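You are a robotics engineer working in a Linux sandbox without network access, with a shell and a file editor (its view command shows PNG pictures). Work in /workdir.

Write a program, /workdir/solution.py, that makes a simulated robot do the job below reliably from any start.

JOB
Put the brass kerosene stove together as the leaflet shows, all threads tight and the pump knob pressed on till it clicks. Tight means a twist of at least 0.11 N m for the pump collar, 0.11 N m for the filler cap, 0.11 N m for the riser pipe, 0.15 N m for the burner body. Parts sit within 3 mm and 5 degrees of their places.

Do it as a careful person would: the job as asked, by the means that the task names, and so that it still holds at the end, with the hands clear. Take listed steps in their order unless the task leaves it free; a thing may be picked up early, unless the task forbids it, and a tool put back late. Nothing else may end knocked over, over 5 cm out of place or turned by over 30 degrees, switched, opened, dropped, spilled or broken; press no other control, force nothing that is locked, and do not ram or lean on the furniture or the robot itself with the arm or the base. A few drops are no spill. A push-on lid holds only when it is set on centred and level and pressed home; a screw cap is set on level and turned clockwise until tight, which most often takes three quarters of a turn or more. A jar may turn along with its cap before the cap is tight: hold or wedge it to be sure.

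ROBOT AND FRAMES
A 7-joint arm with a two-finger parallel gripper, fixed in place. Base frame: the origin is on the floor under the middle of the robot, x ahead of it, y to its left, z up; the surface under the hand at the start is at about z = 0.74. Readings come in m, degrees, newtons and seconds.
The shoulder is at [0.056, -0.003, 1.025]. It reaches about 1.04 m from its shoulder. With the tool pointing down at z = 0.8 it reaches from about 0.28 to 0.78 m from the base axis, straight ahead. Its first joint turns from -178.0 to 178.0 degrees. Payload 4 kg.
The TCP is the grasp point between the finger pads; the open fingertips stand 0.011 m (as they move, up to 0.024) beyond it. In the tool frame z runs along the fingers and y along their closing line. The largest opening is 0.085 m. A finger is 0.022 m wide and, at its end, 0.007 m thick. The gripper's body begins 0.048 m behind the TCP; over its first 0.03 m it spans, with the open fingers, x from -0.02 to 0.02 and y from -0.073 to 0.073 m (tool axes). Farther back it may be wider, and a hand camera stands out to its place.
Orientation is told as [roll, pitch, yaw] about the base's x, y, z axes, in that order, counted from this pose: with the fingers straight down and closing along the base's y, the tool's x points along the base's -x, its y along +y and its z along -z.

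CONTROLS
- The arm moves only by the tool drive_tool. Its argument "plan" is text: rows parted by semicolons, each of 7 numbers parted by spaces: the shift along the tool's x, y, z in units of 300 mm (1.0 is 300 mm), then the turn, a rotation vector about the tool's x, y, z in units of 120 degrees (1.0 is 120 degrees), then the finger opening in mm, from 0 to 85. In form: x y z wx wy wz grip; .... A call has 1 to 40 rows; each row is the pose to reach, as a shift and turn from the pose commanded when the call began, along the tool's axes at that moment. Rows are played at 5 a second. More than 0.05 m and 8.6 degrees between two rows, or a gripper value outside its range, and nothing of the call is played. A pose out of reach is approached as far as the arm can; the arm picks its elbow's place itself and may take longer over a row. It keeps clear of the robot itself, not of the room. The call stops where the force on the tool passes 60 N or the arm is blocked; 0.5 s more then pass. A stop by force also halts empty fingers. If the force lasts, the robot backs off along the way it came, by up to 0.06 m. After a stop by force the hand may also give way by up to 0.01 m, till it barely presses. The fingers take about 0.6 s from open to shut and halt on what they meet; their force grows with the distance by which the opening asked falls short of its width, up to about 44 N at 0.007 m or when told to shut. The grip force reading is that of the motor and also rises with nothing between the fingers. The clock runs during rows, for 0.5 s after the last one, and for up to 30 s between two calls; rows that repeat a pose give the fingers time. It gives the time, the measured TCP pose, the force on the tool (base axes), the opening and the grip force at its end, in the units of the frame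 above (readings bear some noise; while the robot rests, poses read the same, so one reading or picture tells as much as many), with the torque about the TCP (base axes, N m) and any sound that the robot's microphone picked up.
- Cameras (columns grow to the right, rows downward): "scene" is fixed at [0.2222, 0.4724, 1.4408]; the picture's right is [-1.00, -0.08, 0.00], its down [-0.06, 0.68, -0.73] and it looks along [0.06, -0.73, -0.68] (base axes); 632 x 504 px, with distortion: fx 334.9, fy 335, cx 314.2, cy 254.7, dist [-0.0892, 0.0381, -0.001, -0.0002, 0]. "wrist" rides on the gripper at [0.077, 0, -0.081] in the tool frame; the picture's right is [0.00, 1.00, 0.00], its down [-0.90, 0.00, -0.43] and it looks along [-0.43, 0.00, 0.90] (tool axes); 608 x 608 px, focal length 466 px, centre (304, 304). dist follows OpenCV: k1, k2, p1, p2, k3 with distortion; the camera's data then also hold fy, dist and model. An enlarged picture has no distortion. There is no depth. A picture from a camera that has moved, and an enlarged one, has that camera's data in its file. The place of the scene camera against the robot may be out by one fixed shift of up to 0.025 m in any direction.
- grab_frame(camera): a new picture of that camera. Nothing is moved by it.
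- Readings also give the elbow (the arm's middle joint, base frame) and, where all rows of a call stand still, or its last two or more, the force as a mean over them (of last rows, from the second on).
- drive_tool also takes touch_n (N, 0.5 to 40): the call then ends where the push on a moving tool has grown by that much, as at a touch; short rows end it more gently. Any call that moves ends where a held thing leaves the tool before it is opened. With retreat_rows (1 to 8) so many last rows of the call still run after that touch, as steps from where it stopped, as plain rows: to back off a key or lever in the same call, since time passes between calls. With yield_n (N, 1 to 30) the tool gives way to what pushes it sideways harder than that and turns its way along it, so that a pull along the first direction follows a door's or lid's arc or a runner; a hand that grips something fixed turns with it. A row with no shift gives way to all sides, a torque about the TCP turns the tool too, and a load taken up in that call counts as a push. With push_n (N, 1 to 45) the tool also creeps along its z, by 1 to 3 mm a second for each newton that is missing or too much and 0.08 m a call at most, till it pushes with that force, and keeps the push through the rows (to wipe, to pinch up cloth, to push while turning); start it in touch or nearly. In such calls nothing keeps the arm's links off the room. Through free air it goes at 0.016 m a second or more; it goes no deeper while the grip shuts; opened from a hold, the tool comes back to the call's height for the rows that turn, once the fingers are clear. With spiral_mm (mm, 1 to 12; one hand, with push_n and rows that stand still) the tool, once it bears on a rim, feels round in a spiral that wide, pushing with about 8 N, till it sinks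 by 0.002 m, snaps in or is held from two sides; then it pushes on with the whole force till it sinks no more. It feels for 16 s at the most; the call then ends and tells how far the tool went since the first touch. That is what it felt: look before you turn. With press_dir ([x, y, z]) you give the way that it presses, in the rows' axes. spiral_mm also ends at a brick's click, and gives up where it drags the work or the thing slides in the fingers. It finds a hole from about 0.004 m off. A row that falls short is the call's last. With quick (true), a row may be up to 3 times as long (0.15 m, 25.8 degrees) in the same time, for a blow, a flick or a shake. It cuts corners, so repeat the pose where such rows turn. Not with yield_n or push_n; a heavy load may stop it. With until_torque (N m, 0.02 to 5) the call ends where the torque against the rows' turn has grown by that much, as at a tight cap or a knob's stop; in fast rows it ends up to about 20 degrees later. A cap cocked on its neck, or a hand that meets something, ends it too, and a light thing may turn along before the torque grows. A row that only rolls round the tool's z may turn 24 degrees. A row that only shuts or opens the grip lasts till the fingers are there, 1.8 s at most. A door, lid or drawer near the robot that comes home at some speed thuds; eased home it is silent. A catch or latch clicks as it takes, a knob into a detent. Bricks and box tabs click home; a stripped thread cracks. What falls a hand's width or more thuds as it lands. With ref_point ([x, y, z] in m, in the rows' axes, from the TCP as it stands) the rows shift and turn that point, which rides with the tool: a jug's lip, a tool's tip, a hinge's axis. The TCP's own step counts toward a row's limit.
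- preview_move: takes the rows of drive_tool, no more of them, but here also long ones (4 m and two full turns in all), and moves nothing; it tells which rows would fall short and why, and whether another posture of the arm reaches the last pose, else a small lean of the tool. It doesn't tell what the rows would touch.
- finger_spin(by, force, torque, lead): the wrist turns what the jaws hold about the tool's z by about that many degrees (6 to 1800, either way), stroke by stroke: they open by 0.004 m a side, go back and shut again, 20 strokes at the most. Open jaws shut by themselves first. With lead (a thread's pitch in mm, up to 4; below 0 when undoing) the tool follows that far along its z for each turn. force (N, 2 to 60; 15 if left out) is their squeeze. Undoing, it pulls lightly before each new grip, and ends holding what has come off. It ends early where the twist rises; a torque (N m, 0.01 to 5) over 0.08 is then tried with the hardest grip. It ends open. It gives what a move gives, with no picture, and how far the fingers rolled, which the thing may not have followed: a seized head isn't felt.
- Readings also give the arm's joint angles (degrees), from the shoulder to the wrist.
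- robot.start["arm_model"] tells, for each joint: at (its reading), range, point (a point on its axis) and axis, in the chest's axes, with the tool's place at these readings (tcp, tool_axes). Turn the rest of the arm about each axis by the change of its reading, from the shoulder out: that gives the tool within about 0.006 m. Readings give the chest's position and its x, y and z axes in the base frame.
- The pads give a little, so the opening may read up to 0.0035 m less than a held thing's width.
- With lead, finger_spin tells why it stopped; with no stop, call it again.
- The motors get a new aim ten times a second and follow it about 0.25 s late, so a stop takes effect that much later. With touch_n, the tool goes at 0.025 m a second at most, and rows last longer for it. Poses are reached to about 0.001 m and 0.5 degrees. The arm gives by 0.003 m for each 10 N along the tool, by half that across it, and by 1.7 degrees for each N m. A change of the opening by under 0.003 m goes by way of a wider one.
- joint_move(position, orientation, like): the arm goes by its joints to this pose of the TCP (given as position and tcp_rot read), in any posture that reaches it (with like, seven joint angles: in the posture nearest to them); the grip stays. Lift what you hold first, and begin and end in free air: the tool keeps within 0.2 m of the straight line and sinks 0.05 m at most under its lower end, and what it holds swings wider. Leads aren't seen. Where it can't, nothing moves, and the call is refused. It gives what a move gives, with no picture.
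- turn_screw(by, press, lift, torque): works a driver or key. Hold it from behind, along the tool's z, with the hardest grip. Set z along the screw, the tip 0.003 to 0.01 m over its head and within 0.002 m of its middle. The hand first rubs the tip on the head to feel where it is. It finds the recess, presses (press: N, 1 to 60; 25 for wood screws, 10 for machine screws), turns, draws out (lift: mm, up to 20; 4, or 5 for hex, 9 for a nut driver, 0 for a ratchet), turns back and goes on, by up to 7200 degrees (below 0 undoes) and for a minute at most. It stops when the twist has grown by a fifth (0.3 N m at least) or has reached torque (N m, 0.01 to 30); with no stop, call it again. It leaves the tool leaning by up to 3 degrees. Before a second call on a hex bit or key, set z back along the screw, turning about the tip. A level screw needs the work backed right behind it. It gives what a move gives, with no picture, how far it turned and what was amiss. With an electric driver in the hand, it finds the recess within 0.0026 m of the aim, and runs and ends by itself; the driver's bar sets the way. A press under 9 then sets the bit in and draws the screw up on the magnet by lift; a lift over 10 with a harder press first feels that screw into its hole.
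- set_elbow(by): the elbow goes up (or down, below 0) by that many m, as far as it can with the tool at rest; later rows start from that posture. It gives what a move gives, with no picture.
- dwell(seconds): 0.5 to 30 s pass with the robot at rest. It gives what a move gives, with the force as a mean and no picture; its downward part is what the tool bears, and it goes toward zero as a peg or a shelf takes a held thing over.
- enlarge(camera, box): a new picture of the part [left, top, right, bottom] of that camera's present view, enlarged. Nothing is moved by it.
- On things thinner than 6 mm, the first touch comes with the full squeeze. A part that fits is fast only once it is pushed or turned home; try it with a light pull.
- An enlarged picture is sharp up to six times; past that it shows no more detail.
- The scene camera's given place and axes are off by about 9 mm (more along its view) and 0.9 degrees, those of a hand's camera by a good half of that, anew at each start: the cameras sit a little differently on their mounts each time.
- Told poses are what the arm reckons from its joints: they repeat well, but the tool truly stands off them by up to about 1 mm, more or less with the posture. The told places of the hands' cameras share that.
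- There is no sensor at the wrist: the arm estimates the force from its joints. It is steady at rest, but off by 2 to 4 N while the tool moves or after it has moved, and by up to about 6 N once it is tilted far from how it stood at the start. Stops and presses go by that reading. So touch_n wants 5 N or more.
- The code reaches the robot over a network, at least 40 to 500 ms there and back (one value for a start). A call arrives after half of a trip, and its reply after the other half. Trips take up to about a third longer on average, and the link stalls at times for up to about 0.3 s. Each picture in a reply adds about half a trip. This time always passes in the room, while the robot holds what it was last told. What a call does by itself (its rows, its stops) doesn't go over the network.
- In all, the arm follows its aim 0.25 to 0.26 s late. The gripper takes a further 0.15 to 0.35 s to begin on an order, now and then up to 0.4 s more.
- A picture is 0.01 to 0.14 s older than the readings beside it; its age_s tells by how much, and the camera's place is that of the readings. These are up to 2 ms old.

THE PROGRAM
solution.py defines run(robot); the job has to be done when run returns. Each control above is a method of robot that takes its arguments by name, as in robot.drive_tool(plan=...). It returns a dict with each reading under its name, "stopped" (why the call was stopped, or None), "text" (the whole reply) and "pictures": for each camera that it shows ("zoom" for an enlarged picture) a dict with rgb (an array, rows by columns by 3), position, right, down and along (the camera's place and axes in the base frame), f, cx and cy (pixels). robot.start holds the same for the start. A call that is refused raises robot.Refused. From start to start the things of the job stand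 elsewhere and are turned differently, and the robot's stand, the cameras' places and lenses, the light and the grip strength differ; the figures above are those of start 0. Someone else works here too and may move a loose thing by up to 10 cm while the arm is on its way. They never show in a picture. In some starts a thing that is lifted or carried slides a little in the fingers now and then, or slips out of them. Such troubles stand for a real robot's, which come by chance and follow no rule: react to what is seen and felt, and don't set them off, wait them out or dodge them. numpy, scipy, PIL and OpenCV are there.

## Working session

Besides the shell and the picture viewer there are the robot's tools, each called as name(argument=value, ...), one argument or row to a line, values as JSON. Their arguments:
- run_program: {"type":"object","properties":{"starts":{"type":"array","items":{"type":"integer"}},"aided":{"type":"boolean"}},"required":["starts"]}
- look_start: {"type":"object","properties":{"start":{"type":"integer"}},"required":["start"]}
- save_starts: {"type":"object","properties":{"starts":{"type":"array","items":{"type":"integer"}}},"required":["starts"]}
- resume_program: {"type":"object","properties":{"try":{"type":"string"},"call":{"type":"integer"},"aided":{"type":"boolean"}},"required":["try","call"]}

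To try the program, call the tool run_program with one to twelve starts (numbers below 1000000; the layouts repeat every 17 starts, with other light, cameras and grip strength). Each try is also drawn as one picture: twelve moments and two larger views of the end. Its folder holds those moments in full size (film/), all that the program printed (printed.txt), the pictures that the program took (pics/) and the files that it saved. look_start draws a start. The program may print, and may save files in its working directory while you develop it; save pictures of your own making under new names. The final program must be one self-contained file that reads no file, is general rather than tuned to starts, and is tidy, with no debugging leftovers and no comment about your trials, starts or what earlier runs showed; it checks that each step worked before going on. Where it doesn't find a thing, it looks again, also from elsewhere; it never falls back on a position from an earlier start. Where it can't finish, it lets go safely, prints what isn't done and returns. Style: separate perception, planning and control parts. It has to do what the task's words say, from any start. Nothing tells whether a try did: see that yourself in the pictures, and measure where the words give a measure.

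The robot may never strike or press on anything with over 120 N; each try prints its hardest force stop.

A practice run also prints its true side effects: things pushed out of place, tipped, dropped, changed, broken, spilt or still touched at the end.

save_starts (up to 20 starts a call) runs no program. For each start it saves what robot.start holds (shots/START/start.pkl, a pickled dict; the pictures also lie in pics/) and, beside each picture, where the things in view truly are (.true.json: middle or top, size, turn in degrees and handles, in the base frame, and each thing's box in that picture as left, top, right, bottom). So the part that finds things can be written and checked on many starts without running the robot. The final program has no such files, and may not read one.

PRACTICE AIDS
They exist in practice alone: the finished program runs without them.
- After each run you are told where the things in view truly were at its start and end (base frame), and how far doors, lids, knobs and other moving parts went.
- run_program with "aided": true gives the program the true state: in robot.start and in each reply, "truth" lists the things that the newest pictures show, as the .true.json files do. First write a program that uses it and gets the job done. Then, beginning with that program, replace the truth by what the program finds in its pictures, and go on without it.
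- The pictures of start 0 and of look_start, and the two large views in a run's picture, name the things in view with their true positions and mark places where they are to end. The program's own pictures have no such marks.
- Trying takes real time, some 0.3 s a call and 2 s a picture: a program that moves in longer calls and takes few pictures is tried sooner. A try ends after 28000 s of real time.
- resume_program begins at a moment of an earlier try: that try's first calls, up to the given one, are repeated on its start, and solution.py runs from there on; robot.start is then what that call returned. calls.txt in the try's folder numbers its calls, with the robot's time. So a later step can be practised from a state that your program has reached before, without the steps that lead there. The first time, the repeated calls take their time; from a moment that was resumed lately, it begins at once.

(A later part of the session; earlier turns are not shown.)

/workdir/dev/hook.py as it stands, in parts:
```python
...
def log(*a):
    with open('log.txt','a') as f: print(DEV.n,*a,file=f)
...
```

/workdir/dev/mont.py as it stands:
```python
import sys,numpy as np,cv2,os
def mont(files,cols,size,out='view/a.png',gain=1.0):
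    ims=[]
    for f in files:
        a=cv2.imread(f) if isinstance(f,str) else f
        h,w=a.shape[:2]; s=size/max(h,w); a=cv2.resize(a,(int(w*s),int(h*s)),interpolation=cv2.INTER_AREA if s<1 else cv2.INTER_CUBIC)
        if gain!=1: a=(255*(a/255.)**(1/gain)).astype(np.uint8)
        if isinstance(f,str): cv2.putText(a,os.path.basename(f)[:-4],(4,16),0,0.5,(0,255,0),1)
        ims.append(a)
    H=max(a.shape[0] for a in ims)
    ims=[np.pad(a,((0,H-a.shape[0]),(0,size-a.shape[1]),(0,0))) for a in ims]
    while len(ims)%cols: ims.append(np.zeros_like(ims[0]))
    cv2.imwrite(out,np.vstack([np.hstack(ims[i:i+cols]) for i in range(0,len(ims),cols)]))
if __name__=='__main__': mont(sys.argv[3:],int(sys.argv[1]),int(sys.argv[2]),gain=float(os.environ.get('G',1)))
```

```bash
cd /workdir && cat src/30_percept.py src/35_search.py
```

```text
# ---------------------------------------------------------------------------- perception

def ramp(values, zero, one):
    return np.clip((values - zero) / (one - zero), 0, 1)


def sample(image, pixels, outside=0.0):
    """Reads the image at an array of (column, row) places, between pixels too."""
    grid = pixels.astype(np.float32).reshape(len(pixels), -1, 2)
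    values = cv2.remap(image, grid, None, cv2.INTER_LINEAR, borderValue=(outside,) * 4)
    return values.reshape(pixels.shape[:-1] + image.shape[2:])


class View:
    """A picture of the wrist camera.

    All views share `mount`, the camera's true pose against its told one, and `tint`, its colour cast.
    """

    def __init__(self, picture, mount, tint, tool, opening):
        self.rgb = np.asarray(picture["rgb"])
        self.log = np.log(self.rgb.astype(np.float32) + 8)
        self.focal = picture["f"]
        self.centre = np.array([picture["cx"], picture["cy"]]) - 0.5
        self.told = frame(1000 * np.array(picture["position"]))
        axes = np.transpose([picture["right"], picture["down"], picture["along"]])
        self.told[:3, :3] = Rotation.from_matrix(axes).as_matrix()
        self.mount, self.tint, self.tool, self.opening = mount, tint, tool, opening
        self.cache = {}

    @property
    def pose(self):
        return self.told @ self.mount

    def project(self, points):
        local = apply(inverse(self.pose), points)
        return self.focal * local[..., :2] / local[..., 2:].clip(1) + self.centre

    def pixel_size(self, point):
        return max(apply(inverse(self.pose), point)[2], 50) / self.focal

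    def shows(self, points):
        """Whether the points are in the picture and not behind the fingers."""
        pixels = self.project(points)
        inside = ((pixels > 3) & (pixels < np.array(self.rgb.shape[1::-1]) - 4)).all(1)
        inside[inside] = ~hidden_by(finger_blocks(self.opening + 3), self.tool, points[inside], origin(self.pose))
        return inside

    def smooth(self, blur):
        if ("smooth", blur) not in self.cache:
            self.cache["smooth", blur] = cv2.GaussianBlur(self.log, (0, 0), blur)
        return self.cache["smooth", blur]

    def edge_field(self, blur):
        """Per pixel: cosine and sine of twice the edge normal's angle, scaled by how clear the edge is."""
        if ("edges", blur) not in self.cache:
            gx, gy = (cv2.Sobel(self.smooth(blur), -1, dx, 1 - dx) for dx in (1, 0))
            xx, yy, xy = (gx * gx).sum(2), (gy * gy).sum(2), (gx * gy).sum(2)
            floor = 6 * np.median(xx + yy) + (0.25 / blur) ** 2
            self.cache["edges", blur] = np.dstack([xx - yy, 2 * xy]) / (xx + yy + floor)[..., None]
        return self.cache["edges", blur]

    def cast(self):
        """How far the fingertips' colour is from their own warm grey."""
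        tips = np.concatenate([pad.skin(2) for pad in finger_blocks(self.opening)[::2]])
        seen = sample(self.smooth(1), self.project(apply(self.tool, tips)), math.nan)
        return np.nanmedian(seen - seen[:, 1:2], axis=0) - (0.12, 0, -0.12)

    def likeness(self, colour):
        """How much each pixel looks like that material, from 0 to 1; not a number on the fingers."""
        if colour not in self.cache:
            red, green, blue = np.moveaxis(self.smooth(1) - self.tint, 2, 0)
            self.cache[colour] = COLOURS[colour](red - green, green - blue, np.exp(green)).astype(np.float32)
            for pad in finger_blocks(self.opening):
                outline = cv2.convexHull(self.project(apply(self.tool, pad.skin(50))).astype(np.int32))
                cv2.fillConvexPoly(self.cache[colour], outline, math.nan)
        return self.cache[colour]


def greyness(warm, yellow):
    return ramp(np.hypot(warm - 0.04, 0.7 * (yellow - 0.08)), 0.26, 0.12)


COLOURS = {
    "red": lambda warm, yellow, light: ramp(warm - 1.3 * yellow.clip(None, 0.3), 0.0, 0.1),
    "brass": lambda warm, yellow, light: np.maximum(ramp(yellow - 1.6 * warm.clip(0.12), 0.0, 0.15),
                                                    ramp(light, 230, 250)),
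    "wood": lambda warm, yellow, light: ramp(np.hypot(warm - 0.28, 0.7 * (yellow - 0.42)), 0.17, 0.09),
    "leather": lambda warm, yellow, light: ramp(warm, 0.0, 0.1),
    "dark": lambda warm, yellow, light: greyness(warm, yellow),
    "steel": lambda warm, yellow, light: greyness(warm, yellow) * ramp(light, 55, 100),
    "paper": lambda warm, yellow, light: ramp(warm - yellow, 0.03, -0.03) * ramp(light, 70, 120),
    "blue": lambda warm, yellow, light: ramp(warm + yellow, -0.03, -0.3),
}


def in_sight(points, thing, pose, view, others):
    """Which of the points on the thing are hidden neither by itself nor by the others."""
    seen = view.shows(points)
    eye = origin(view.pose)
    seen[seen] = ~hidden_by(thing.shapes, pose, points[seen], eye)
    for other in others:
        if other is not thing:
            to_middle = other.middle() - eye
            near = seen & (length(np.cross(unit(points - eye), to_middle)) < other.extent)
            if near.any():
                seen[near] = ~hidden_by(other.shapes, other.pose, points[near], eye)
    return seen


def visible_edges(thing, pose, view, others=(), spacing=5.0):
    """The thing's edge points and tangents, in its own frame, that the view would show at that pose."""
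    step = spacing * view.pixel_size(thing.middle(pose))
    found = []
    for shape in thing.shapes:
        if not shape.rough:
            points, tangents = shape.edges(origin(inverse(pose @ shape.pose) @ view.pose), step)
            found.append((apply(shape.pose, points), tangents @ shape.pose[:3, :3].T))
    points, tangents = stacked(found)
    seen = in_sight(apply(pose, points), thing, pose, view, others)
    return points[seen], tangents[seen]


def edge_pixels(view, pose, points, tangents):
    """Where edge points fall in the picture, and the edges' normals there."""
    pixels = view.project(apply(pose, points))
    along = unit(view.project(apply(pose, points + 0.1 * tangents)) - pixels)
    return pixels, along[:, ::-1] * (1, -1)


def edge_match(thing, pose, view, others=(), shifts=np.zeros((1, 3)), grain=0.3):
    """For each shift of the pose: the summed agreement of the model's edges with the picture; and their number."""
    blur = max(1, round(0.7 * grain / view.pixel_size(thing.middle(pose))))
    points, tangents = visible_edges(thing, pose, view, others, 2 + 2 * blur)
    if len(points) == 0:
        return np.zeros(len(shifts)), 0
    nx, ny = edge_pixels(view, pose, points, tangents)[1].T
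    found = sample(view.edge_field(blur), view.project(apply(pose, points) + shifts[:, None]))
    return found[..., 0] @ (nx * nx - ny * ny) + found[..., 1] @ (2 * nx * ny), len(points)


def support(thing, pose, views, others=(), shifts=np.zeros((1, 3)), grain=0.3):
    """How well the pictures bear out the model at each shift of the pose, from 0 to 1."""
    sums, counts = zip(*(edge_match(thing, pose, view, others, shifts, grain) for view in views))
    return sum(sums) / (sum(counts) + 10)


def evidence(thing, pose, views, others=()):
    """Tells two poses of one thing apart: the more edges are borne out and the fewer are missing, the better."""
    return sum(agreed[0] - 0.2 * count for agreed, count in (edge_match(thing, pose, view, others) for view in views))


def merit(thing, pose, views, others=()):
    """The edges' support, cut down where one of the thing's colours is missing."""
    found = {}
    for view in views:
        for shape in thing.shapes:
            points = apply(pose @ shape.pose, shape.skin(max(2.5, thing.radius / 10)))
            points = points[in_sight(points, thing, pose, view, others)]
            if len(points):
                found.setdefault(shape.colour, []).extend(sample(view.likeness(shape.colour), view.project(points)))
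    shares = [np.nansum(values) / (np.isfinite(values).sum() + 1) for values in found.values() if len(values) > 8]
    return support(thing, pose, views, others)[0] * ramp(min(shares, default=0), 0.05, 0.3)


def ranked(thing, poses, views, reach, grain, others=(), axes=(X, Y), handicaps=0):
    """The poses, the best supported first, each shifted to its best place within `reach` along the axes."""
    limits = np.broadcast_to(np.round(np.divide(reach, grain)), len(axes))
    steps = np.array(list(itertools.product(*(np.arange(-limit, limit + 1) for limit in limits))))
    shifts = grain * steps[length(steps / (limits + 0.5)) <= 1] @ axes
    scores = np.array([support(thing, pose, views, others, shifts, grain) for pose in poses])
    return [shifted(poses[i], shifts[scores[i].argmax()]) for i in np.argsort(handicaps - scores.max(1))]


def best_shift(*arguments, **options):
    return ranked(*arguments, **options)[0]


def edge_offsets(view, pixels, normals, reach):
    """Along each normal: the way to the likeliest edge within `reach` pixels, and how clear that edge is."""
    steps = np.arange(-math.ceil(2 * reach) - 3, math.ceil(2 * reach) + 4) / 2
    line = sample(view.smooth(1), pixels[:, None] + normals[:, None] * steps[:, None], np.nan)
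    slope = np.nan_to_num(length(line[:, 4:] - line[:, :-4]))
    before, here, after, steps = slope[:, :-2], slope[:, 1:-1], slope[:, 2:], steps[3:-3]
    merit = ((here > before) & (here >= after)) * np.sqrt(here) * np.exp(-(steps / reach) ** 2)
    best = np.arange(len(pixels)), merit.argmax(1)
    bend = np.minimum(before[best] - 2 * here[best] + after[best], -1e-9)
    offsets = steps[best[1]] + (0.25 * (before[best] - after[best]) / bend).clip(-0.5, 0.5)
    field_there = sample(view.edge_field(1), pixels + normals * offsets[:, None])
    nx, ny = normals.T
    clear = field_there[:, 0] * (nx * nx - ny * ny) + field_there[:, 1] * 2 * nx * ny
    return offsets, ramp(clear, 0.15, 0.7) * (merit[best] > 0)


def twist_columns(points, pulls, about):
    """How a shift and a turn in the frame `about` move each point along its pull."""
    axes = about[:3, :3]
    return np.hstack([pulls @ axes, np.radians(np.cross(points - origin(about), pulls) @ axes)])


def refine(thing, pose, views, play, others=(), reach=1.5, pivot=None, mount_play=(0,) * 6):
    """Fits the model's edges to those in the pictures and returns the better pose.

    `play` tells how far the pose may be off: three shifts and three turns in the frame `pivot`
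    (the thing's own by default). With `mount_play` the camera's mount is corrected as well.
    """
    play = np.array([*play, *mount_play], float)
    pivot = np.eye(4) if pivot is None else inverse(pose) @ pivot
    total = np.zeros(12)
    for turn, part in enumerate((1, 1, 0.7, 0.5, 0.4, 0.3, 0.2, 0.2, 0.2)):
        if turn in (0, 4):
            edges = [visible_edges(thing, pose, view, others) for view in views]
        normal, right = np.eye(12), -total
        for view, (points, tangents) in zip(views, edges):
            if len(points) == 0:
                continue
            world = apply(pose, points)
            span = max(1.5, part * reach / view.pixel_size(world.mean(0)))
            pixels, normals = edge_pixels(view, pose, points, tangents)
            offsets, weights = edge_offsets(view, pixels, normals, span)
            weights = weights / (1 + (3 * offsets / span) ** 2) / (2 * span) ** 2
            local = apply(inverse(view.pose), world)
            pulls = np.column_stack([normals, -(normals * local[:, :2]).sum(1) / local[:, 2]])
            pulls = pulls * view.focal / local[:, 2:] @ view.pose[:3, :3].T
            rows = np.hstack([twist_columns(world, pulls, pose @ pivot),
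                              -twist_columns(world, pulls, view.pose)]) * play
            normal, right = normal + rows.T * weights @ rows, right + rows.T * weights @ offsets
        step = np.linalg.solve(normal, right)
        total += step
        step *= play
        pose = pose @ pivot @ frame(step[:3], step[3:6]) @ inverse(pivot)
        views[0].mount[:] = views[0].mount @ frame(step[6:9], step[9:])
    return pose


class ColourMap:
    """What several pictures say together about the materials in the room above a part of the table."""
    CELL, STOREY = 4.0, 10.0

    def __init__(self, views, centre, reach):
        steps = np.arange(-reach, reach + 1, self.CELL)
        self.places = np.dstack([*np.meshgrid(centre[0] + steps, centre[1] + steps), np.zeros((len(steps),) * 2)])
        self.views, self.layers = views, {}

    def layer(self, colour, storey):
        if (colour, storey) not in self.layers:
            points = self.places + (TABLE + storey * self.STOREY) * Z
            seen = np.array([sample(view.likeness(colour), view.project(points), np.nan) for view in self.views])
            self.layers[colour, storey] = np.nansum(seen, 0) / (np.isfinite(seen).sum(0) + 0.1).astype(np.float32)
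        return self.layers[colour, storey]

    def share(self, colour, probes):
        """For each place: the share of the probe points that have that colour, were the thing there."""
        total = 0
        for x, y, z in probes:
            layer = self.layer(colour, round((z - TABLE) / self.STOREY))
            move = np.float32([[1, 0, -x / self.CELL], [0, 1, -y / self.CELL]])
            total = total + cv2.warpAffine(layer, move, layer.shape, flags=cv2.INTER_NEAREST)
        return total / len(probes)

    def spots(self, thing, rest, angles, count, taken=(), grounds=("red",)):
        """The likeliest poses: where the thing's colour lies in its shape, with those of the grounds round it."""
        on, beside = probes_of(thing, rest)
        colour, headings = thing.shapes[0].colour, [frame(turn=angle * Z) for angle in angles]

        def set_off(probes):
            return np.minimum(sum(self.share(ground, probes) for ground in grounds if ground != colour), 1)

        scores = np.array([self.share(colour, apply(turn, on)) * set_off(apply(turn, beside)) for turn in headings])
        best = scores.max(0)
        for other in taken:
            skin = other.points(4)
            cells = (skin[skin[:, 2] > TABLE + 5] - self.places[0, 0])[:, :2] / self.CELL
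            for cell in np.unique(cells.round().astype(int), axis=0):
                cv2.circle(best, cell, 2, 0, -1)
        for _ in range(count):
            cell = np.unravel_index(best.argmax(), best.shape)
            if best[cell] < 0.08:
                return
            yield shifted(headings[scores[:, cell[0], cell[1]].argmax()] @ rest, self.places[cell])
            cv2.circle(best, cell[::-1], 6, 0, -1)

    def matches(self, thing, rest, others, fallen=False):
        """Fits the thing's model at its likeliest spots: the merit and the pose for each."""
        turnable, coarse = has_heading(thing, rest), max(1.0, thing.radius / 100)
        angles = range(0, 360 if fallen else thing.period or 360, 5) if turnable else [0]
        taken = [other for other in others if other.name == "leaflet" or not (fallen and thing.large)]
        grounds = ("red", "brass", "wood") if fallen else ("red",)
        for pose in self.spots(thing, rest, angles, 4 if thing.period else 10, taken, grounds):
            views = showing(self.views, thing, pose)
            if views:
                poses = turns(pose, likely_turns(thing) if turnable else [0], thing.height / 2 * Z)
                if fallen and thing.large and not thing.period:
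                    poses += [end_for_end(thing, pose) for pose in poses]
                    pose = best_shift(thing, poses, views, (6, 24), 1.4, others, pose[:3, 1:3].T)
                else:
                    pose = best_shift(thing, poses, views, 8 * coarse, 1.4 * coarse, others)
                pose = polish(thing, pose, views, others, 2 * coarse, fallen and len(views) > 1)
                yield merit(thing, pose, views, others), pose


def showing(views, thing, pose):
    return [view for view in views if view.shows(apply(pose, thing.skin(20))).mean() > 0.3]


def end_for_end(thing, pose):
    return pose @ frame(thing.height * Z, 180 * X)


def polish(thing, pose, views, others, reach, free=False):
    """Refines the pose, on the level or else in every way."""
    if not free:
        play = 3, 3, 0, 0, 0, 2 * has_heading(thing, pose)
        return refine(thing, pose, views, play, others, reach, frame(thing.middle(pose)))
    for _ in range(2):
        play = 2, 2, 2, 6, 6, 2 * bool(thing.period)
        pose = refine(thing, pose, views, play, others, reach, pose @ frame(thing.height / 2 * Z))
    return pose


def propped(part):
    """Poses of a large part that leans on something, or lies on top of it."""
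    flat, slopes = part.rests()[0 if part.period else 1], (9, 18, 27, 38) + (52, 68) * part.slim
    poses = [flat @ frame(turn=roll * Z) for roll in range(0, part.period or 1, 30)]
    poses = [part.grounded(turned(pose, part.middle(pose), -slope * Y)) for pose in poses for slope in slopes]
    return poses + [shifted(flat, height * Z) for height in (48, 70)]


def perched(part, perch, views, others):
    """Fits the part round a spot on top of another thing, where colours may not tell: merits and poses."""
    poses = []
    for rest in part.rests():
        angles = likely_turns(part, unknown=True) if has_heading(part, rest) else [0]
        poses += turns(shifted(rest, perch - TABLE * Z), angles, part.height / 2 * Z)
    views = showing(views, part, poses[0])
    if len(views) > 1:
        for pose in ranked(part, poses, views, (30, 30, 5), 2.5, axes=(X, Y, Z))[:3]:
            pose = polish(part, pose, views, others, 3, free=True)
            yield merit(part, pose, views, others), pose


def swayed(part, pose, angle):
    middle = part.height / 2 * Z
    return [pose @ frame(middle, (x, y, 0)) @ frame(-middle) for x in (-angle, 0, angle) for y in (-angle, 0, angle)]


def fit_freely(part, guess, views, others):
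    """The pose of a part that is near the guess. A small part may lie any way up, a large one end for end."""
    if part.large:
        poses = swayed(part, guess, 4) + swayed(part, end_for_end(part, guess), 4)
    else:
        poses = [frame(part.middle(guess), heading * Z) @ frame(turn=tilt * Y) @ frame(-part.height / 2 * Z)
                 for tilt in range(0, 181, 15) for heading in spread(0, 360, 15 / (polar(1, tilt)[1] + 0.01))]
    fits = []
    for pose in [guess, *ranked(part, poses, views, (10, 10, 14), 2, others, guess[:3, :3].T)[:8]]:
        for way_round in (pose, end_for_end(part, pose)):
            near = best_shift(part, swayed(part, way_round, 1.5) if part.large else [way_round], views,
                              (2, 2, 5), 0.8, others, pose[:3, :3].T)
            fits.append(polish(part, near, views, others, 0.8 if part.large else 1.5, free=True))
    best = max(fits, key=lambda fit: evidence(part, fit, views, others))
    usual = polish(part, best_shift(part, [usual_rest(part, best)], views, 2, 0.4, others), views, others, 0.8)
    return usual if 1.15 * evidence(part, usual, views, others) > evidence(part, best, views, others) else best


def usual_rest(part, pose):
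    """About that pose, but lying flat on the table if the part is slim, and else standing on it."""
    rest = frame(turn=bearing(pose[:3, 0 if part.period else 2]) * Z) @ part.rests()[1 if part.slim else 0]
    return shifted(rest, (part.middle(pose) - part.middle(rest)) * (1, 1, 0))


def coincides(part, pose, points):
    """Whether a surface that is known already would make up the part's upper side, or run through its middle."""
    skin, known = apply(pose, part.skin()), KDTree(points)
    top = skin[~hidden_by(part.shapes, pose, skin + 0.1 * Z, part.middle(pose) + 100 * Z)]
    pierced = tilt_of(pose) > 20 and known.query(part.middle(pose))[0] < min(part.radius, part.height / 2, 8) - 3
    return pierced or (known.query(top)[0] < 3).mean() > 0.5


def plausibility(part, pose, views, others):
    """From 0 to 1: a part isn't sunk in the table, and it is seldom half hidden unless it stands in a hole."""
    seen, whole = (sum(len(visible_edges(part, pose, view, near)[0]) for view in views) for near in (others, ()))
    sunk = (part.grounded(pose) - pose)[2, 3]
    return ramp(sunk, 7, 3) * (1 if tilt_of(pose) < 6 else ramp(seen / (whole + 1), 0.35, 0.9))


def has_heading(thing, pose):
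    """Whether a turn about the vertical changes the thing's looks."""
    return bool(thing.period) or 4 < tilt_of(pose) < 174


def likely_turns(thing, unknown=False):
    """By how much its heading may be off, if that is unknown or else taken from its patch of colour."""
    if unknown or thing.extent < 40 or thing.name == "tank":
        return np.arange(0, 360, 300 / max(thing.extent, 25))
    return range(-5, 6)


def probes_of(thing, pose, count=32):
    """Points on the top of the thing's main material, and points just beside the thing, as seen from above."""
    if thing.probes:
        return [apply(pose, points) for points in thing.probes]
    whole = apply(pose, thing.skin())
    main = apply(pose, Thing("main", [s for s in thing.shapes if s.colour == thing.shapes[0].colour]).skin())
    corner = whole[:, :2].min(0) - 20

    def disc(cells):
        return cv2.getStructuringElement(cv2.MORPH_ELLIPSE, (2 * cells + 1,) * 2)

    def grown(skin, cells):
        top = np.zeros((np.ptp(whole[:, :2], axis=0) / 2).astype(int) + 21, np.float32)
        np.maximum.at(top, tuple(((skin[:, :2] - corner) / 2).round().astype(int).T), skin[:, 2])
        return cv2.dilate(top, disc(cells))

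    def chosen(heights):
        cells = np.argwhere(heights > 0)
        cells = cells[(np.arange(count) * 0.618 % 1 * len(cells)).astype(int)]
        return np.column_stack([cells * 2 + corner, heights[tuple(cells.T)]])

    return chosen(cv2.erode(grown(main, 2), disc(2))), chosen(grown(whole, 6) * (grown(whole, 4) == 0))
```

```bash
cd /workdir && cat dev/hook.py dev/t.py dev/lg.sh dev/ed.py dev/mk.py; W=220 dev/lg.sh 32_68 "^345 " all | head -60
```

```text
# ======== development hook
import pickle,time,os,glob,traceback
np.set_printoptions(precision=1,suppress=True,linewidth=200)
class DEV: n=0; truth={}; views=[]; job=None; t0=time.time(); obs=[]
def log(*a):
    with open('log.txt','a') as f: print(DEV.n,*a,file=f)
_SKIP=('time','position','tcp_rot','ft_force','ft_torque','grip_width','gripper_force','joint angles','elbow','chest position','chest axes',"joints allow a turn about the tool's z of",'mean force')
_call=Arm.call
def call(self,control,**k):
    try: r=_call(self,control,**k)
    except Trouble as t: log('   !',str(t)[:150]); raise
    DEV.n+=1
    if r.get('truth'):
        for n in {t['name'] for t in r['truth']}:
            new=[t for t in r['truth'] if t['name']==n]; o=DEV.truth.get(n); DEV.truth[n]=new
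            if o and n not in('idli plate','stove leg') and new[0]['foot_top_z'][0]<.75 and length(np.subtract(o[0]['centre'],new[0]['centre']))>.004: log('TRUE MOVE',n,o[0]['centre'],new[0]['centre'],'yaw',o[0]['yaw'],new[0]['yaw'],'tilt',new[0]['tilt'])
    if control not in('grab_frame','enlarge'):
        ex=[l.replace('the force on the tool changed by as much as was asked','touch').split('; the commanded')[0] for l in r['text'].split('\n') if l.split(':')[0] not in _SKIP]
        log('   .',control[:5],{a:b for a,b in k.items() if a in('touch_n','push_n','spiral_mm','by')} or '',r.get('time'),origin(self.pose),np.array(r['tcp_rot']),'F',np.array(r['ft_force']),'w',round(self.width,1),'j',self.joints[[2,6]].round(),ex or '')
    return r
Arm.call=call
_look=Arm.look
def look(self,*a,**k):
    v=_look(self,*a,**k); v.n=DEV.n
    pickle.dump(dict(rgb=cv2.imencode('.png',v.rgb)[1],focal=v.focal,centre=v.centre,told=v.told,tool=v.tool,opening=v.opening,mount=v.mount.copy(),tint=v.tint.copy(),truth=dict(DEV.truth),state=state(DEV.job)),open(f'v{DEV.n:04d}.pkl','wb'))
    return v
Arm.look=look
def things(sc): return [sc.tank,sc.block,sc.leaflet,*sc.parts]
def state(job):
    sc=job.scene; ix=sc.parts.index
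    return dict(tint=job.arm.tint.copy(),places=sc.places,poses=[t.pose for t in things(sc)],pegged=[ix(p) for p in sc.pegged],mounted=[ix(p) for p in sc.mounted],mount=job.arm.mount.copy(),seats=[p.seat for p in sc.parts],opening=job.arm.opening)
def restore(sc,s):
    for t,p in zip(things(sc),s['poses']): t.pose=p
    for t,p in zip(sc.parts[10:13],s['seats'][10:13]): t.seat=p
    sc.places=s.get('places',[]); sc.pegged={sc.parts[i] for i in s['pegged']}; sc.mounted=[sc.parts[i] for i in s['mounted']]
def err(t):
    T=DEV.truth.get({'tank':'stove tank'}.get(t.name,t.name))
    if not T or t.pose is None: return ''
    k=t.skin(); c=apply(t.pose,(k.min(0)+k.max(0))/2*((1,1,1) if t.period else (0,0,1)))
    b=min(T,key=lambda b:length(np.array(b['centre'])*1000-c))
    return f"err {c-np.array(b['centre'])*1000} tilt {angle_between(t.pose[:3,2],Z):.1f}/{b['tilt']}"
def spy(cls,name):
    f=getattr(cls,name)
    def g(self,*a,**k):
        t=a[0] if a and isinstance(a[0],Thing) else None; p0=None if t is None else t.pose; c=time.process_time()
        if cls is Job: log('>',name,t.name if t else '')
        try: r=f(self,*a,**k)
        except Trouble as e:
            if not hasattr(e,'told'): log('TROUBLE in',name,e); e.told=1
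            raise
        if name=='make_out':
            t.pose=r[1]; log(' < make_out',t.name,f'{r[0]:.2f}',t.middle().round(),err(t),[v.n for v in a[2]]); t.pose=p0; pickle.dump((a[1],r[1],[v.n for v in a[2]],self.parts.index(t)),open(f'm{DEV.n:04d}.pkl','wb'))
        elif t is not None and t.pose is not None and cls is Scene:
            x=''
            V=[a[1]] if isinstance(a[1],View) else a[1]
            if isinstance(V,list) and V: x=f'sup {support(t,t.pose,V,self.known(t))[0]:.2f} v{[v.n for v in V]}'
            log(' <',name,t.name,r if np.size(r)<4 else '',origin(t.pose),'d',origin(t.pose)-origin(p0) if p0 is not None else '',x,err(t),f'{time.process_time()-c:.1f}s')
        return r
    setattr(cls,name,g)
for _n in [n for n in vars(Scene) if n.startswith(('track','find','make_out'))]: spy(Scene,_n)
for _n in [n for n,f in vars(Job).items() if callable(f) and n[0]!='_' and n not in('travel','tool_for','install','gap')]: spy(Job,_n)
_init=Job.__init__
def init(self,robot): _init(self,robot); DEV.job=self
Job.__init__=init
_install=Job.install
def install(self,part,**a):
    if a: log('NOTE reinstall',part.name); return _install(self,part,**a)
    if part in self.scene.mounted and DEV.n==0 or (ONLY and part.name not in ONLY): return
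    pickle.dump(state(self),open(f's{DEV.n:04d}.pkl','wb')); log('=====',part.name,round(time.time()-DEV.t0))
    return _install(self,part)
Job.install=install
_ready=Job.get_ready
def ready(self):
    if not STATE: _ready(self); log('mount',origin(self.arm.mount),turn_of(self.arm.mount)); return
    s=pickle.loads(bytes.fromhex(STATE)); restore(self.scene,s); self.arm.mount[:]=s['mount']; self.arm.opening=s['opening']; self.arm.tint[:]=s.get('tint',0)
Job.get_ready=ready
_ainit=Arm.__init__
def ainit(self,robot):
    if 'wrist' not in (robot.start.get('pictures') or {}): robot.start['pictures']=robot.grab_frame(camera='wrist')['pictures']
    _ainit(self,robot)
Arm.__init__=ainit
_run=run
def run(robot):
    try: _run(robot)
    except Exception as e: DEV.job.arm.look(); robot.grab_frame(camera='scene'); print(repr(e)[:150],[(f.name,f.lineno) for f in traceback.extract_tb(e.__traceback__) if f.name!='g'][-3:])
import glob,sys,json,pickle,time,os
sys.path.append('/workdir/dev')
exec(''.join(open(f).read() for f in sorted(glob.glob('/workdir/src/*.py'))))
from sv import survey,truth
from mont import mont
np.set_printoptions(precision=2,suppress=True,linewidth=170)
def old(run,n,mount,kind=None):
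    f=glob.glob(f'/workdir/runs/{run}_start9/pics/{n:03d}_*.png')[0]
    d=json.load(open(f.replace('.png','.json'))); d['rgb']=cv2.imread(f)[:,:,::-1].copy()
    s=[s for s in pickle.load(open(f'/workdir/runs/{run}_start9/shots.pkl','rb')) if np.allclose(s['pic']['position'],d['position'],atol=2e-4)]
    T=np.eye(4); w=85
    if s: T[:3,:3]=s[0]['R']; T[:3,3]=s[0]['p']*1000; w=s[0].get('w',.085)*1000
    return View(d,mount,T,w)
def draw(view,items,others=(),k=1,gamma=1.4,crop=False,spacing=5):
    im=(255*(view.rgb[:,:,::-1]/255.)**(1/gamma)).astype(np.uint8); im=cv2.resize(im,None,fx=k,fy=k,interpolation=cv2.INTER_CUBIC); U=[]
    for t,pose in items:
        p,_=visible_edges(t,pose,view,others,spacing)
        for u in (view.project(apply(pose,p))+.5)*k-.5:
            cv2.circle(im,tuple((u*16).round().astype(int)),14,(0,255,0),-1,cv2.LINE_AA,4); U.append(u)
    if crop and U:
        U=np.array(U); c=(U.min(0)+U.max(0))/2; h=int(np.ptp(U,axis=0).max()*0.6+8); im=cv2.getRectSubPix(im,(2*h,2*h),tuple(c.round()-.5))
    return im
def corners(t,obs,shapes=None,R=2.0,zs=True,others=()):
    """obs: [(view,pose)]; best (r,z) per crease"""
    for si,sh in enumerate(t.shapes):
        if not isinstance(sh,Lathe) or (shapes and si not in shapes): continue
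        out=[]
        for r,z in sh.creases:
            dr,dz=np.meshgrid(np.arange(-R,R+.01,.05),np.arange(-R*2,R*2+.01,.1) if zs else [0.]); dr=dr.ravel(); dz=dz.ravel(); sc=0; n=0
            for v,pose in obs:
                T=pose@sh.pose; p,tg=circle(r,z,r/10); w=apply(T,p); ok=v.shows(w)&~hidden_by(t.shapes,pose,w,origin(v.pose))
                if not ok.any(): continue
                p,tg=p[ok],tg[ok]; nn=edge_pixels(v,T,p,tg)[1]; o=np.cross(tg,Z)
                u=v.project(apply(T,p+o*dr[:,None,None]+Z*dz[:,None,None]))
                g=length(sample(v.smooth(1),u+nn*.7)-sample(v.smooth(1),u-nn*.7)); sc=sc+np.sqrt(g).sum(1); n+=len(p)
            if n: k=np.argmax(sc); out.append(f'({r:g},{z:g})->({r+dr[k]:.2f},{z+dz[k]:.1f}) {sc[k]/n:.2f}')
        print(t.name,si,' '.join(out))
def rd(run): return glob.glob(f'/workdir/runs/{run}')[0] if 'start' in run else glob.glob('/workdir/runs/%03d_start%s'%(int(run.split('_')[0]),run.split('_')[1]))[0]
def load(run,n,mount=None):
    d=pickle.load(open(f'{rd(run)}/v{n:04d}.pkl','rb')); v=View.__new__(View)
    v.rgb=cv2.imdecode(d['rgb'],1); v.log=np.log(v.rgb.astype(np.float32)+8); v.cache={}; v.n=n
    for k in ('focal','centre','told','tool','opening','mount','truth','state'): setattr(v,k,d[k])
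    if mount is not None: v.mount=mount
    v.tint=d.get('tint',np.zeros(3,np.float32))
    return v
def scene_of(v):
    sc=Scene(); s=v.state
    for t,p in zip([sc.tank,sc.block,sc.leaflet,*sc.parts],s['poses']): t.pose=p
    for t,p in zip(sc.parts[10:13],s['seats'][10:13]): t.seat=p
    sc.places=s.get('places',[]); sc.pegged={sc.parts[i] for i in s['pegged']}; sc.mounted=[sc.parts[i] for i in s['mounted']]
    return sc
def true_pose(v,t):
    k=t.skin(); c=apply(t.pose,(k.min(0)+k.max(0))/2*((1,1,1) if t.period else (0,0,1)))
    b=min(v.truth[{'tank':'stove tank'}.get(t.name,t.name)],key=lambda b:length(np.array(b['centre'])*1000-c))
    return shifted(t.pose,np.array(b['centre'])*1000-c)
def show(ims,cols=2,size=600):
    ims=[cv2.resize(i,(size,size),interpolation=cv2.INTER_AREA) for i in ims]; ims+=[ims[0]*0]*(-len(ims)%cols)
    cv2.imwrite('/workdir/view/a.png',np.vstack([np.hstack(ims[i:i+cols]) for i in range(0,len(ims),cols)]))
#!/bin/bash
# lg.sh run from-pattern [all]
f=$(ls -d /workdir/runs/$(printf %03d ${1%_*})_start${1#*_})/log.txt
sed -n "/$2/,\$p" $f | if [ -z "$3" ]; then grep -v "drive  [0-9].*\] $\|\. joint.*\] $\|set_e"; else cat; fi | sed 's/True \[[^]]*\]//; s/  */ /g; s/\[ /[/g; s/ \]/]/g; s/ [0-9.]*s$//' | cut -c1-${W:-200}
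import re
def sub(f,a,b):
    f='/workdir/src/'+f+'.py'; s=open(f).read(); assert s.count(a)==1,(f,a,s.count(a)); open(f,'w').write(s.replace(a,b))
def fn(f,name,new):
    """replace a def (method or function) by new text"""
    f='/workdir/src/'+f+'.py'; s=open(f).read(); m=list(re.finditer(r'^( *)def '+name+r'\(.*\n(?:(?:\1 .*)?\n)*',s,re.M)); assert len(m)==1,(name,len(m)); m=m[0]
    gap='\n'*(len(m.group(0))-len(m.group(0).rstrip('\n')))
    open(f,'w').write(s[:m.start()]+(new.strip('\n')+gap if new else '')+s[m.end():])
"""mk.py [final] [state=runs/x/s0001.pkl] [only=a,b]"""
import sys,glob
A=dict(a.split('=') if '=' in a else (a,1) for a in sys.argv[1:])
s=''.join(open(f).read().rstrip('\n')+'\n\n\n' for f in sorted(glob.glob('/workdir/src/*.py'))).rstrip('\n')+'\n'
if 'final' not in A:
    s+=f"\nSTATE={open(A['state'],'rb').read().hex() if 'state' in A else ''!r}\nONLY={A['only'].split(',') if 'only' in A else []}\n"+open('/workdir/dev/hook.py').read()
    if 'extra' in A: s+=open(A['extra']).read()
compile(s,'s','exec'); open('/workdir/solution.py','w').write(s)
345 . drive 1094.9 [325.6 106.7 897.8] [7.4 -6.6 115.] F [2.2 1.4 0.7] w 22.4 j [-120. -46.] 
346 . drive 1098.0 [342.6 110.1 819.5] [10.3 -9.9 45.7] F [2.1 1.2 -0.3] w 22.4 j [-116. -72.] 
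347 . set_e {'by': 0.2} 1100.2 [342.4 110.3 819.1] [10.3 -9.9 45.7] F [2.8 1.3 -1.2] w 22.4 j [-151. -87.] ['out of reach, approached as far as the arm can: row 1']
349 < track stove leg d [0.9 0.5 0.] sup 0.66 v[348, 349] err [-0.7 1.7 -0.2] tilt 90.0/90
349 > grasp stove leg
350 . drive 1102.4 [343.1 111.3 804.6] [10.3 -9.9 45.2] F [2.3 1.3 0.3] w 22.4 j [-150. -81.] 
351 . drive {'touch_n': 10} 1105.0 [343.6 111.2 768.6] [10.2 -9.9 44.7] F [2.2 0.6 0.2] w 22.4 j [-142. -65.] 
352 . drive 1106.4 [344.7 112.1 768.9] [10.2 -10. 44.8] F [2. 1.5 -0.3] w 9.5 j [-142. -65.] 
353 . drive 1108.3 [344. 111.4 818.8] [10.2 -10.1 44.8] F [2.1 0.7 -2.5] w 9.5 j [-136. -80.] 
353 > set_down 
354 . set_e {'by': 0.2} 1110.0 [343.9 111.5 818.9] [10.2 -10.1 44.8] F [2.5 0.5 -0.7] w 9.5 j [-156. -90.] ['out of reach, approached as far as the arm can: row 1']
355 . drive 1116.4 [330.2 -279.4 945.] [2. -10.2 175.1] F [2.8 1.7 -1.4] w 9.5 j [-86. 89.] ['out of reach, approached as far as the arm can: row 26 (row 26: joint 1 at its end (1 is at the shoulder); short by 0.018 m an
355 TROUBLE in set_down the hand didn't get there: out of reach
355 > recover stove leg
355 > put_aside stove leg
355 > set_down 
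356 . set_e {'by': 0.2} 1117.7 [330.2 -279.2 945.7] [1.7 -9.9 175.1] F [2.5 1.4 -1.7] w 9.5 j [-90. 86.] ['out of reach, approached as far as the arm can: row 1']
357 . drive 1118.7 [332.7 -277.1 946.7] [1.7 -10. 172.6] F [2.4 0.2 -1.] w 9.5 j [-84. 88.] ['out of reach, approached as far as the arm can: row 1 (row 1: joint 1 at its end (1 is at the shoulder); short by 0.001 m and 
358 . drive 1119.6 [333.3 -275.2 947.3] [2.1 -9.8 169.5] F [2.6 1. -1.6] w 9.5 j [-85. 84.] ['out of reach, approached as far as the arm can: row 1 (row 1: joint 1 at its end (1 is at the shoulder); short by 0.0 m and 3.
358 TROUBLE in set_down the hand didn't get there: out of reach
358 > recover stove leg
358 > put_aside stove leg
358 > set_down 
359 . set_e {'by': 0.2} 1121.0 [332.9 -275.2 947.6] [2.3 -9.7 169.] F [2.5 1.3 -1.4] w 9.5 j [-90. 80.] ['out of reach, approached as far as the arm can: row 1']
360 . drive 1121.9 [333.7 -274.6 948.4] [1.9 -9.4 168.] F [2.8 0.6 -0.7] w 9.5 j [-90. 79.] ['out of reach, approached as far as the arm can: row 1 (row 1: joint 1 at its end (1 is at the shoulder); short by 0.001 m and 
361 . drive 1122.8 [334.9 -274.1 948.2] [2.3 -9.2 167.] F [2.4 1. -1.3] w 9.5 j [-90. 78.] ['out of reach, approached as far as the arm can: row 1 (row 1: joint 1 at its end (1 is at the shoulder); short by 0.001 m and 6
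361 TROUBLE in set_down the hand didn't get there: out of reach
361 > recover stove leg
361 > put_aside stove leg
361 > set_down 
362 . set_e {'by': 0.2} 1124.0 [334.9 -274.2 948.2] [2.3 -9.2 167.] F [2.4 0.9 -1.7] w 9.5 j [-90. 78.] ['out of reach, approached as far as the arm can: row 1']
363 . drive 1125.0 [336.2 -274.4 948.9] [2.3 -9.3 165.9] F [2.3 1. -1.3] w 9.5 j [-90. 76.] ['out of reach, approached as far as the arm can: row 1 (row 1: joint 1 at its end (1 is at the shoulder); short by 0.001 m and 
364 . drive 1125.9 [337.9 -273.5 949.7] [2.6 -9.1 164.4] F [1.7 1.1 -2.2] w 9.5 j [-91. 74.] ['out of reach, approached as far as the arm can: row 1 (row 1: joint 1 at its end (1 is at the shoulder); short by 0.001 m and
365 . drive {'touch_n': 15} 1127.1 [338.7 -271.8 941.1] [2.6 -9.2 163.4] F [1.8 0.3 -0.5] w 9.5 j [-92. 73.] ['out of reach, approached as far as the arm can: row 2 (row 2: joint 1 at its end (1 is at the shoulder); shor
366 . set_e {'by': 0.2} 1128.2 [338.7 -272. 941.3] [2.6 -9.1 163.4] F [1.6 0.8 -0.4] w 9.5 j [-92. 73.] ['out of reach, approached as far as the arm can: row 1']
367 . drive {'touch_n': 7} 1130.8 [341.2 -271.4 929.7] [2.6 -8.7 161.9] F [2. -0.4 -0.4] w 9.5 j [-87. 76.] ['out of reach, approached as far as the arm can: row 9 (row 9: joint 1 at its end (1 is at the shoulder); short
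368 . drive {'touch_n': 7} 1131.7 [341.9 -271.7 925.4] [2.6 -8.8 161.4] F [2.4 1.2 -0.8] w 9.5 j [-87. 76.] ['out of reach, approached as far as the arm can: row 1 (row 1: joint 1 at its end (1 is at the shoulder); short
369 . drive {'touch_n': 7} 1132.8 [343.6 -271.9 922.] [2.7 -8.7 161.4] F [1.7 0.4 -1.] w 9.5 j [-86. 77.] ['out of reach, approached as far as the arm can: row 1 (row 1: joint 1 at its end (1 is at the shoulder); short b
370 . drive {'touch_n': 7} 1133.7 [344. -270.6 917.8] [2.6 -8.2 160.9] F [2.9 1.2 -1.1] w 9.5 j [-86. 76.] ['out of reach, approached as far as the arm can: row 1 (row 1: joint 1 at its end (1 is at the shoulder); short 
370 > release 
371 . drive 1135.1 [344.1 -270.6 917.8] [2.6 -8.2 160.9] F [2.4 1.1 0.2] w 22.1 j [-86. 76.] ['heard: thud']
372 . drive 1136.4 [344.3 -270.7 963.8] [2.6 -8.1 161.] F [2.9 0.3 -1.5] w 22.1 j [-84. 74.] 
372 > search stove leg
372 > search_part stove leg
372 > colour_maps stove leg
372 > look_closely stove leg
372 > look_round 
373 . set_e {'by': 0.2} 1138.0 [343.9 -270.8 963.4] [2.6 -8.2 161.] F [2. -0.2 -0.5] w 22.1 j [-96. 65.] ['out of reach, approached as far as the arm can: row 1']
374 . drive 1139.0 [347.4 -272.8 967.1] [2.9 -7.8 156.2] F [2.8 0.4 -0.6] w 22.1 j [-90. 65.] ['out of reach, approached as far as the arm can: row 1 (row 1: joint 1 at its end (1 is at the shoulder); short by 0.004 m an
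374 TROUBLE in look_round the hand didn't get there: out of reach
374 > recover stove leg
375 . drive 1140.3 [347.3 -272.8 967.1] [2.9 -7.8 156.2] F [3.2 0.6 0.1] w 29.9 j [-90. 65.] 
376 . drive 1141.7 [347.1 -272.3 1007.4] [2.9 -7.8 156.2] F [2.8 1.7 -1.1] w 29.9 j [-88. 63.] 
376 > search stove leg
376 > search_part stove leg
376 > colour_maps stove leg
376 > look_closely stove leg
376 > look_round 
377 . set_e {'by': 0.2} 1142.8 [346.9 -272.7 1007.1] [2.9 -7.8 156.2] F [3.5 1. -0.7] w 29.9 j [-92. 60.] ['out of reach, approached as far as the arm can: row 1']
378 . drive 1143.8 [348.8 -273.1 1008.5] [3.2 -7.5 152.8] F [3.2 0.7 -0.4] w 29.9 j [-87. 61.] ['out of reach, approached as far as the arm can: row 1 (row 1: joint 1 at its end (1 is at the shoulder); short by 0.005 m a
```

```bash
cd /workdir && W=130 dev/lg.sh 32_68 "^280 " all | head -95 | grep -v "> "; echo; python3 - <<'E'
import re,glob,collections
# distribution of j3 in all logs
H=collections.Counter(); 
for f in sorted(glob.glob('runs/0[23]*_start*/log.txt')):
    m=[abs(float(x)) for x in re.findall(r' j \[\s*(-?\d+)\.',open(f).read())]
    n=open(f).read().count('set_e')
    if m and max(m)>50: print(f.split('/')[1],max(m),n,end=' | ')
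E
```

```text
280 . drive 909.8 [309.3 36.5 900.7] [0. 10.1 110.3] F [2.2 1.2 0.4] w 85.3 j [-54. -116.] 
281 . set_e {'by': 0.2} 912.2 [309.6 37. 900.2] [-0.1 10.1 110.3] F [2.1 0.7 -0.2] w 85.3 j [-10. -104.] ['out of reach, approache
283 . drive 915.9 [341. 51. 897.] [0.3 -0.2 -169.7] F [2.6 0.1 -0.8] w 85.3 j [-7. -2.] 
285 . drive 919.4 [307.2 79.8 897.2] [-0.2 0.1 -90.1] F [1.8 0.7 0.8] w 85.3 j [-18. 68.] 
286 < make_out stove leg 0.52 [307. 44. 745.] err [-2.2 1. -0.2] tilt 90.0/90 [282, 284, 286]
287 . drive 938.4 [338.2 70.2 819.4] [-10.1 10. -135.5] F [2.2 1.2 -0.3] w 22.4 j [-13. 67.] 
289 < track stove leg d [-0.4 0.2 0.] sup 0.48 v[288, 289] err [-2.4 1. -0.2] tilt 90.0/90
290 . drive 940.6 [338.8 71.6 803.7] [-10.1 10. -135.5] F [2.3 0.8 0.6] w 22.4 j [-14. 68.] 
291 . drive {'touch_n': 10} 943.2 [337.1 70.2 769.6] [-10.1 10. -135.5] F [1.6 0.9 1.] w 22.4 j [-17. 70.] 
292 . drive 944.3 [338.2 70.9 769.6] [-10.1 10. -135.5] F [3.1 0. 0.2] w 22.4 j [-17. 70.] 
293 . drive 945.9 [338.3 71.1 770.2] [-10.2 10. -135.4] F [2.1 1.4 2.9] w 8.8 j [-17. 70.] 
294 . drive 947.2 [338.8 70. 782.7] [-10.1 10. -135.5] F [2.6 0.1 -0.9] w 0.0 j [-16. 69.] ['stopped in row 3: the held thing left
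294 TROUBLE in grasp it slipped from the fingers
295 . drive 948.8 [338.2 70.1 782.5] [-10.1 10. -135.5] F [2.7 1.4 -0.4] w 22.1 j [-16. 69.] 
296 . drive 950.1 [338.1 70.1 782.5] [-10.1 10. -135.5] F [2.7 1.2 -0.2] w 29.9 j [-16. 69.] 
297 . drive 951.6 [337.8 70.4 822.5] [-10. 10. -135.5] F [2.5 2.1 0.1] w 29.9 j [-14. 66.] 
298 . drive 956.4 [309.5 36.6 901.5] [-0.1 10.1 109.9] F [2.1 1.5 -0.4] w 29.9 j [-20. -106.] 
299 . drive 958.1 [309.5 36.5 901.6] [-0.1 10.1 109.9] F [1.7 1.5 -0.2] w 85.3 j [-20. -106.] 
301 . drive 961.9 [340.9 49.9 897.6] [-0.3 -0.2 -169.9] F [2. 2.1 0.7] w 85.3 j [-16. -4.] 
303 . drive 965.4 [306.9 78.4 897.8] [0.1 -0.4 -89.7] F [2.9 1.4 -0.1] w 85.3 j [-32. 64.] 
304 < make_out stove leg 0.52 [305. 45. 745.] err [-1.7 0.1 -0.2] tilt 90.0/90 [300, 302, 304]
305 . drive 984.1 [336.5 73. 818.8] [-10.1 10.1 -135.3] F [2.2 1.6 0.7] w 22.1 j [-23. 56.] 
307 < track stove leg d [1.3 1.4 0.] sup 0.43 v[306, 307] err [-0.3 1.4 -0.2] tilt 90.0/90
308 . drive 986.1 [338.4 73.4 804.1] [-10.3 9.8 -134.8] F [1.6 0.9 0.2] w 22.1 j [-22. 56.] 
309 . drive {'touch_n': 10} 988.7 [338.2 73.3 769.2] [-10.3 9.8 -135.3] F [1.5 -0.1 0.4] w 22.1 j [-22. 56.] 
310 . drive 990.0 [338.1 73.4 769.6] [-10.4 9.8 -135.4] F [1.7 0.4 1.3] w 9.2 j [-22. 56.] 
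311 . drive 991.4 [337.8 73.1 787.6] [-10.3 9.8 -135.3] F [2.7 0.6 -0.2] w 0.0 j [-22. 55.] ['stopped in row 4: the held thing lef
311 TROUBLE in grasp it slipped from the fingers
312 . drive 993.2 [337.7 73.1 787.6] [-10.3 9.8 -135.3] F [2.7 0.1 -0.3] w 22.1 j [-22. 55.] 
313 . drive 994.6 [337.7 73.1 787.6] [-10.3 9.8 -135.3] F [2.9 0.2 -0.1] w 29.9 j [-22. 55.] 
314 . drive 995.9 [336.7 73.1 828.1] [-10.3 9.8 -135.4] F [2. 0.7 -0.5] w 29.9 j [-24. 54.] 
315 . drive 1000.7 [308.4 37.8 900.8] [0. 9.8 110.6] F [2.5 0.3 0.3] w 29.9 j [-30. -107.] 
316 . drive 1002.2 [308.4 37.7 900.8] [-0.1 9.8 110.6] F [2.2 0.9 -0.1] w 85.3 j [-30. -107.] 
318 . drive 1006.0 [340.4 51.9 898.3] [0.1 -0.2 -169.6] F [1.3 0.4 0.] w 85.3 j [-31. -11.] 
320 . drive 1009.6 [304.6 79.4 897.5] [0.1 -0.3 -89.8] F [2.4 1.1 0.2] w 85.3 j [-45. 59.] 
321 . set_e {'by': 0.2} 1010.6 [304.8 79.6 897.5] [0.1 -0.3 -89.9] F [2.7 0.9 0.5] w 85.3 j [-45. 59.] ['out of reach, approached 
322 < make_out stove leg 0.03 [299. 55. 744.] err [7.9 -3.8 -1.3] tilt 88.7/90 [317, 319, 322]
323 . set_e {'by': 0.2} 1014.4 [304.8 79.6 897.5] [0.1 -0.3 -89.9] F [2.7 1.2 0.3] w 85.3 j [-45. 59.] ['out of reach, approached 
324 . drive 1019.3 [279.5 -20.8 995.4] [-0.3 -0.2 108.8] F [2. 0.9 -0.5] w 85.3 j [-35. -54.] 
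325 . drive 1021.3 [273.1 -44.7 1018.8] [0.2 0.1 70.7] F [1.8 1.1 -0.6] w 85.3 j [-35. -84.] 
327 . drive 1025.7 [399.8 62.8 1019.3] [0.3 0. -169.6] F [2.7 0.2 -0.8] w 85.3 j [-54. -12.] 
328 . set_e {'by': 0.2} 1027.6 [399.4 62.5 1019.3] [0.4 0. -169.7] F [1.7 1.4 -0.3] w 85.3 j [-28. -5.] ['out of reach, approached
330 . drive 1032.0 [243.2 116.4 1019.1] [0.1 0.3 -49.3] F [2.9 0.7 -0.9] w 85.3 j [-28. 109.] 
332 . drive 1056.1 [283.6 66.1 947.1] [-0.2 8.1 152.7] F [2.8 1.4 -1.2] w 85.3 j [-59. -32.] 
333 . drive 1058.3 [292.4 53. 901.] [0.3 10.3 114.8] F [2.1 1.4 -0.5] w 85.3 j [-95. -62.] 
334 . set_e {'by': 0.2} 1059.9 [292.3 53. 901.1] [0.2 10.3 114.9] F [2.1 0.7 0.6] w 85.3 j [-108. -77.] ['out of reach, approached
336 . set_e {'by': 0.2} 1061.8 [292.3 52.8 901.1] [0.2 10.3 114.8] F [1.7 0.9 -0.6] w 85.3 j [-122. -85.] ['out of reach, approach
337 . drive 1065.3 [322.8 69.9 898.1] [-0.2 0.1 -165.2] F [1.9 1.1 0.2] w 85.3 j [-128. 22.] 
338 . set_e {'by': 0.2} 1067.1 [322.9 70. 898.1] [-0.2 0.2 -165.2] F [2.4 0.6 0.] w 85.3 j [-148. 14.] ['out of reach, approached 
340 . set_e {'by': 0.2} 1068.5 [323. 70.1 898.1] [-0.2 0.2 -165.2] F [2.3 0.9 0.5] w 85.3 j [-148. 14.] ['out of reach, approached
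341 . drive 1071.7 [286.5 95.2 897.6] [0.1 0. -85.2] F [2. 0.8 0.3] w 85.3 j [-149. 84.] 
342 . set_e {'by': 0.2} 1072.8 [286.6 95.1 897.6] [0.1 0.1 -85.3] F [2.8 1.2 0.2] w 85.3 j [-149. 84.] ['out of reach, approached 
343 < make_out stove leg 0.59 [290. 60. 745.] err [-1.4 1. -0.2] tilt 90.0/90 [335, 339, 343]
344 . set_e {'by': 0.2} 1090.1 [286.6 95.1 897.6] [0.1 0.1 -85.3] F [2.6 1. -0.6] w 85.3 j [-149. 84.] ['out of reach, approached 
345 . drive 1094.9 [325.6 106.7 897.8] [7.4 -6.6 115.] F [2.2 1.4 0.7] w 22.4 j [-120. -46.] 
346 . drive 1098.0 [342.6 110.1 819.5] [10.3 -9.9 45.7] F [2.1 1.2 -0.3] w 22.4 j [-116. -72.] 
347 . set_e {'by': 0.2} 1100.2 [342.4 110.3 819.1] [10.3 -9.9 45.7] F [2.8 1.3 -1.2] w 22.4 j [-151. -87.] ['out of reach, approac
349 < track stove leg d [0.9 0.5 0.] sup 0.66 v[348, 349] err [-0.7 1.7 -0.2] tilt 90.0/90
350 . drive 1102.4 [343.1 111.3 804.6] [10.3 -9.9 45.2] F [2.3 1.3 0.3] w 22.4 j [-150. -81.] 
351 . drive {'touch_n': 10} 1105.0 [343.6 111.2 768.6] [10.2 -9.9 44.7] F [2.2 0.6 0.2] w 22.4 j [-142. -65.] 
352 . drive 1106.4 [344.7 112.1 768.9] [10.2 -10. 44.8] F [2. 1.5 -0.3] w 9.5 j [-142. -65.] 
353 . drive 1108.3 [344. 111.4 818.8] [10.2 -10.1 44.8] F [2.1 0.7 -2.5] w 9.5 j [-136. -80.] 

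024_start1 82.0 2 | 024_start2 77.0 3 | 024_start4 59.0 2 | 024_start7 64.0 4 | 024_start8 94.0 10 | 025_start0 98.0 2 | 025_start3 60.0 4 | 025_start4 58.0 2 | 025_start9 102.0 6 | 026_start1 82.0 8 | 026_start10 57.0 5 | 026_start2 77.0 4 | 026_start7 64.0 3 | 027_start18 63.0 12 | 027_start20 80.0 17 | 028_start21 59.0 19 | 028_start23 72.0 20 | 028_start26 98.0 17 | 028_start28 85.0 11 | 029_start40 68.0 7 | 029_start44 77.0 6 | 029_start46 61.0 8 | 029_start48 59.0 2 | 029_start49 78.0 32 | 029_start50 63.0 3 | 031_start46 62.0 4 | 031_start49 78.0 57 | 031_start53 63.0 1 | 032_start68 167.0 47 | 032_start75 67.0 26 | 032_start76 93.0 14 | 032_start80 86.0 31 | 
```

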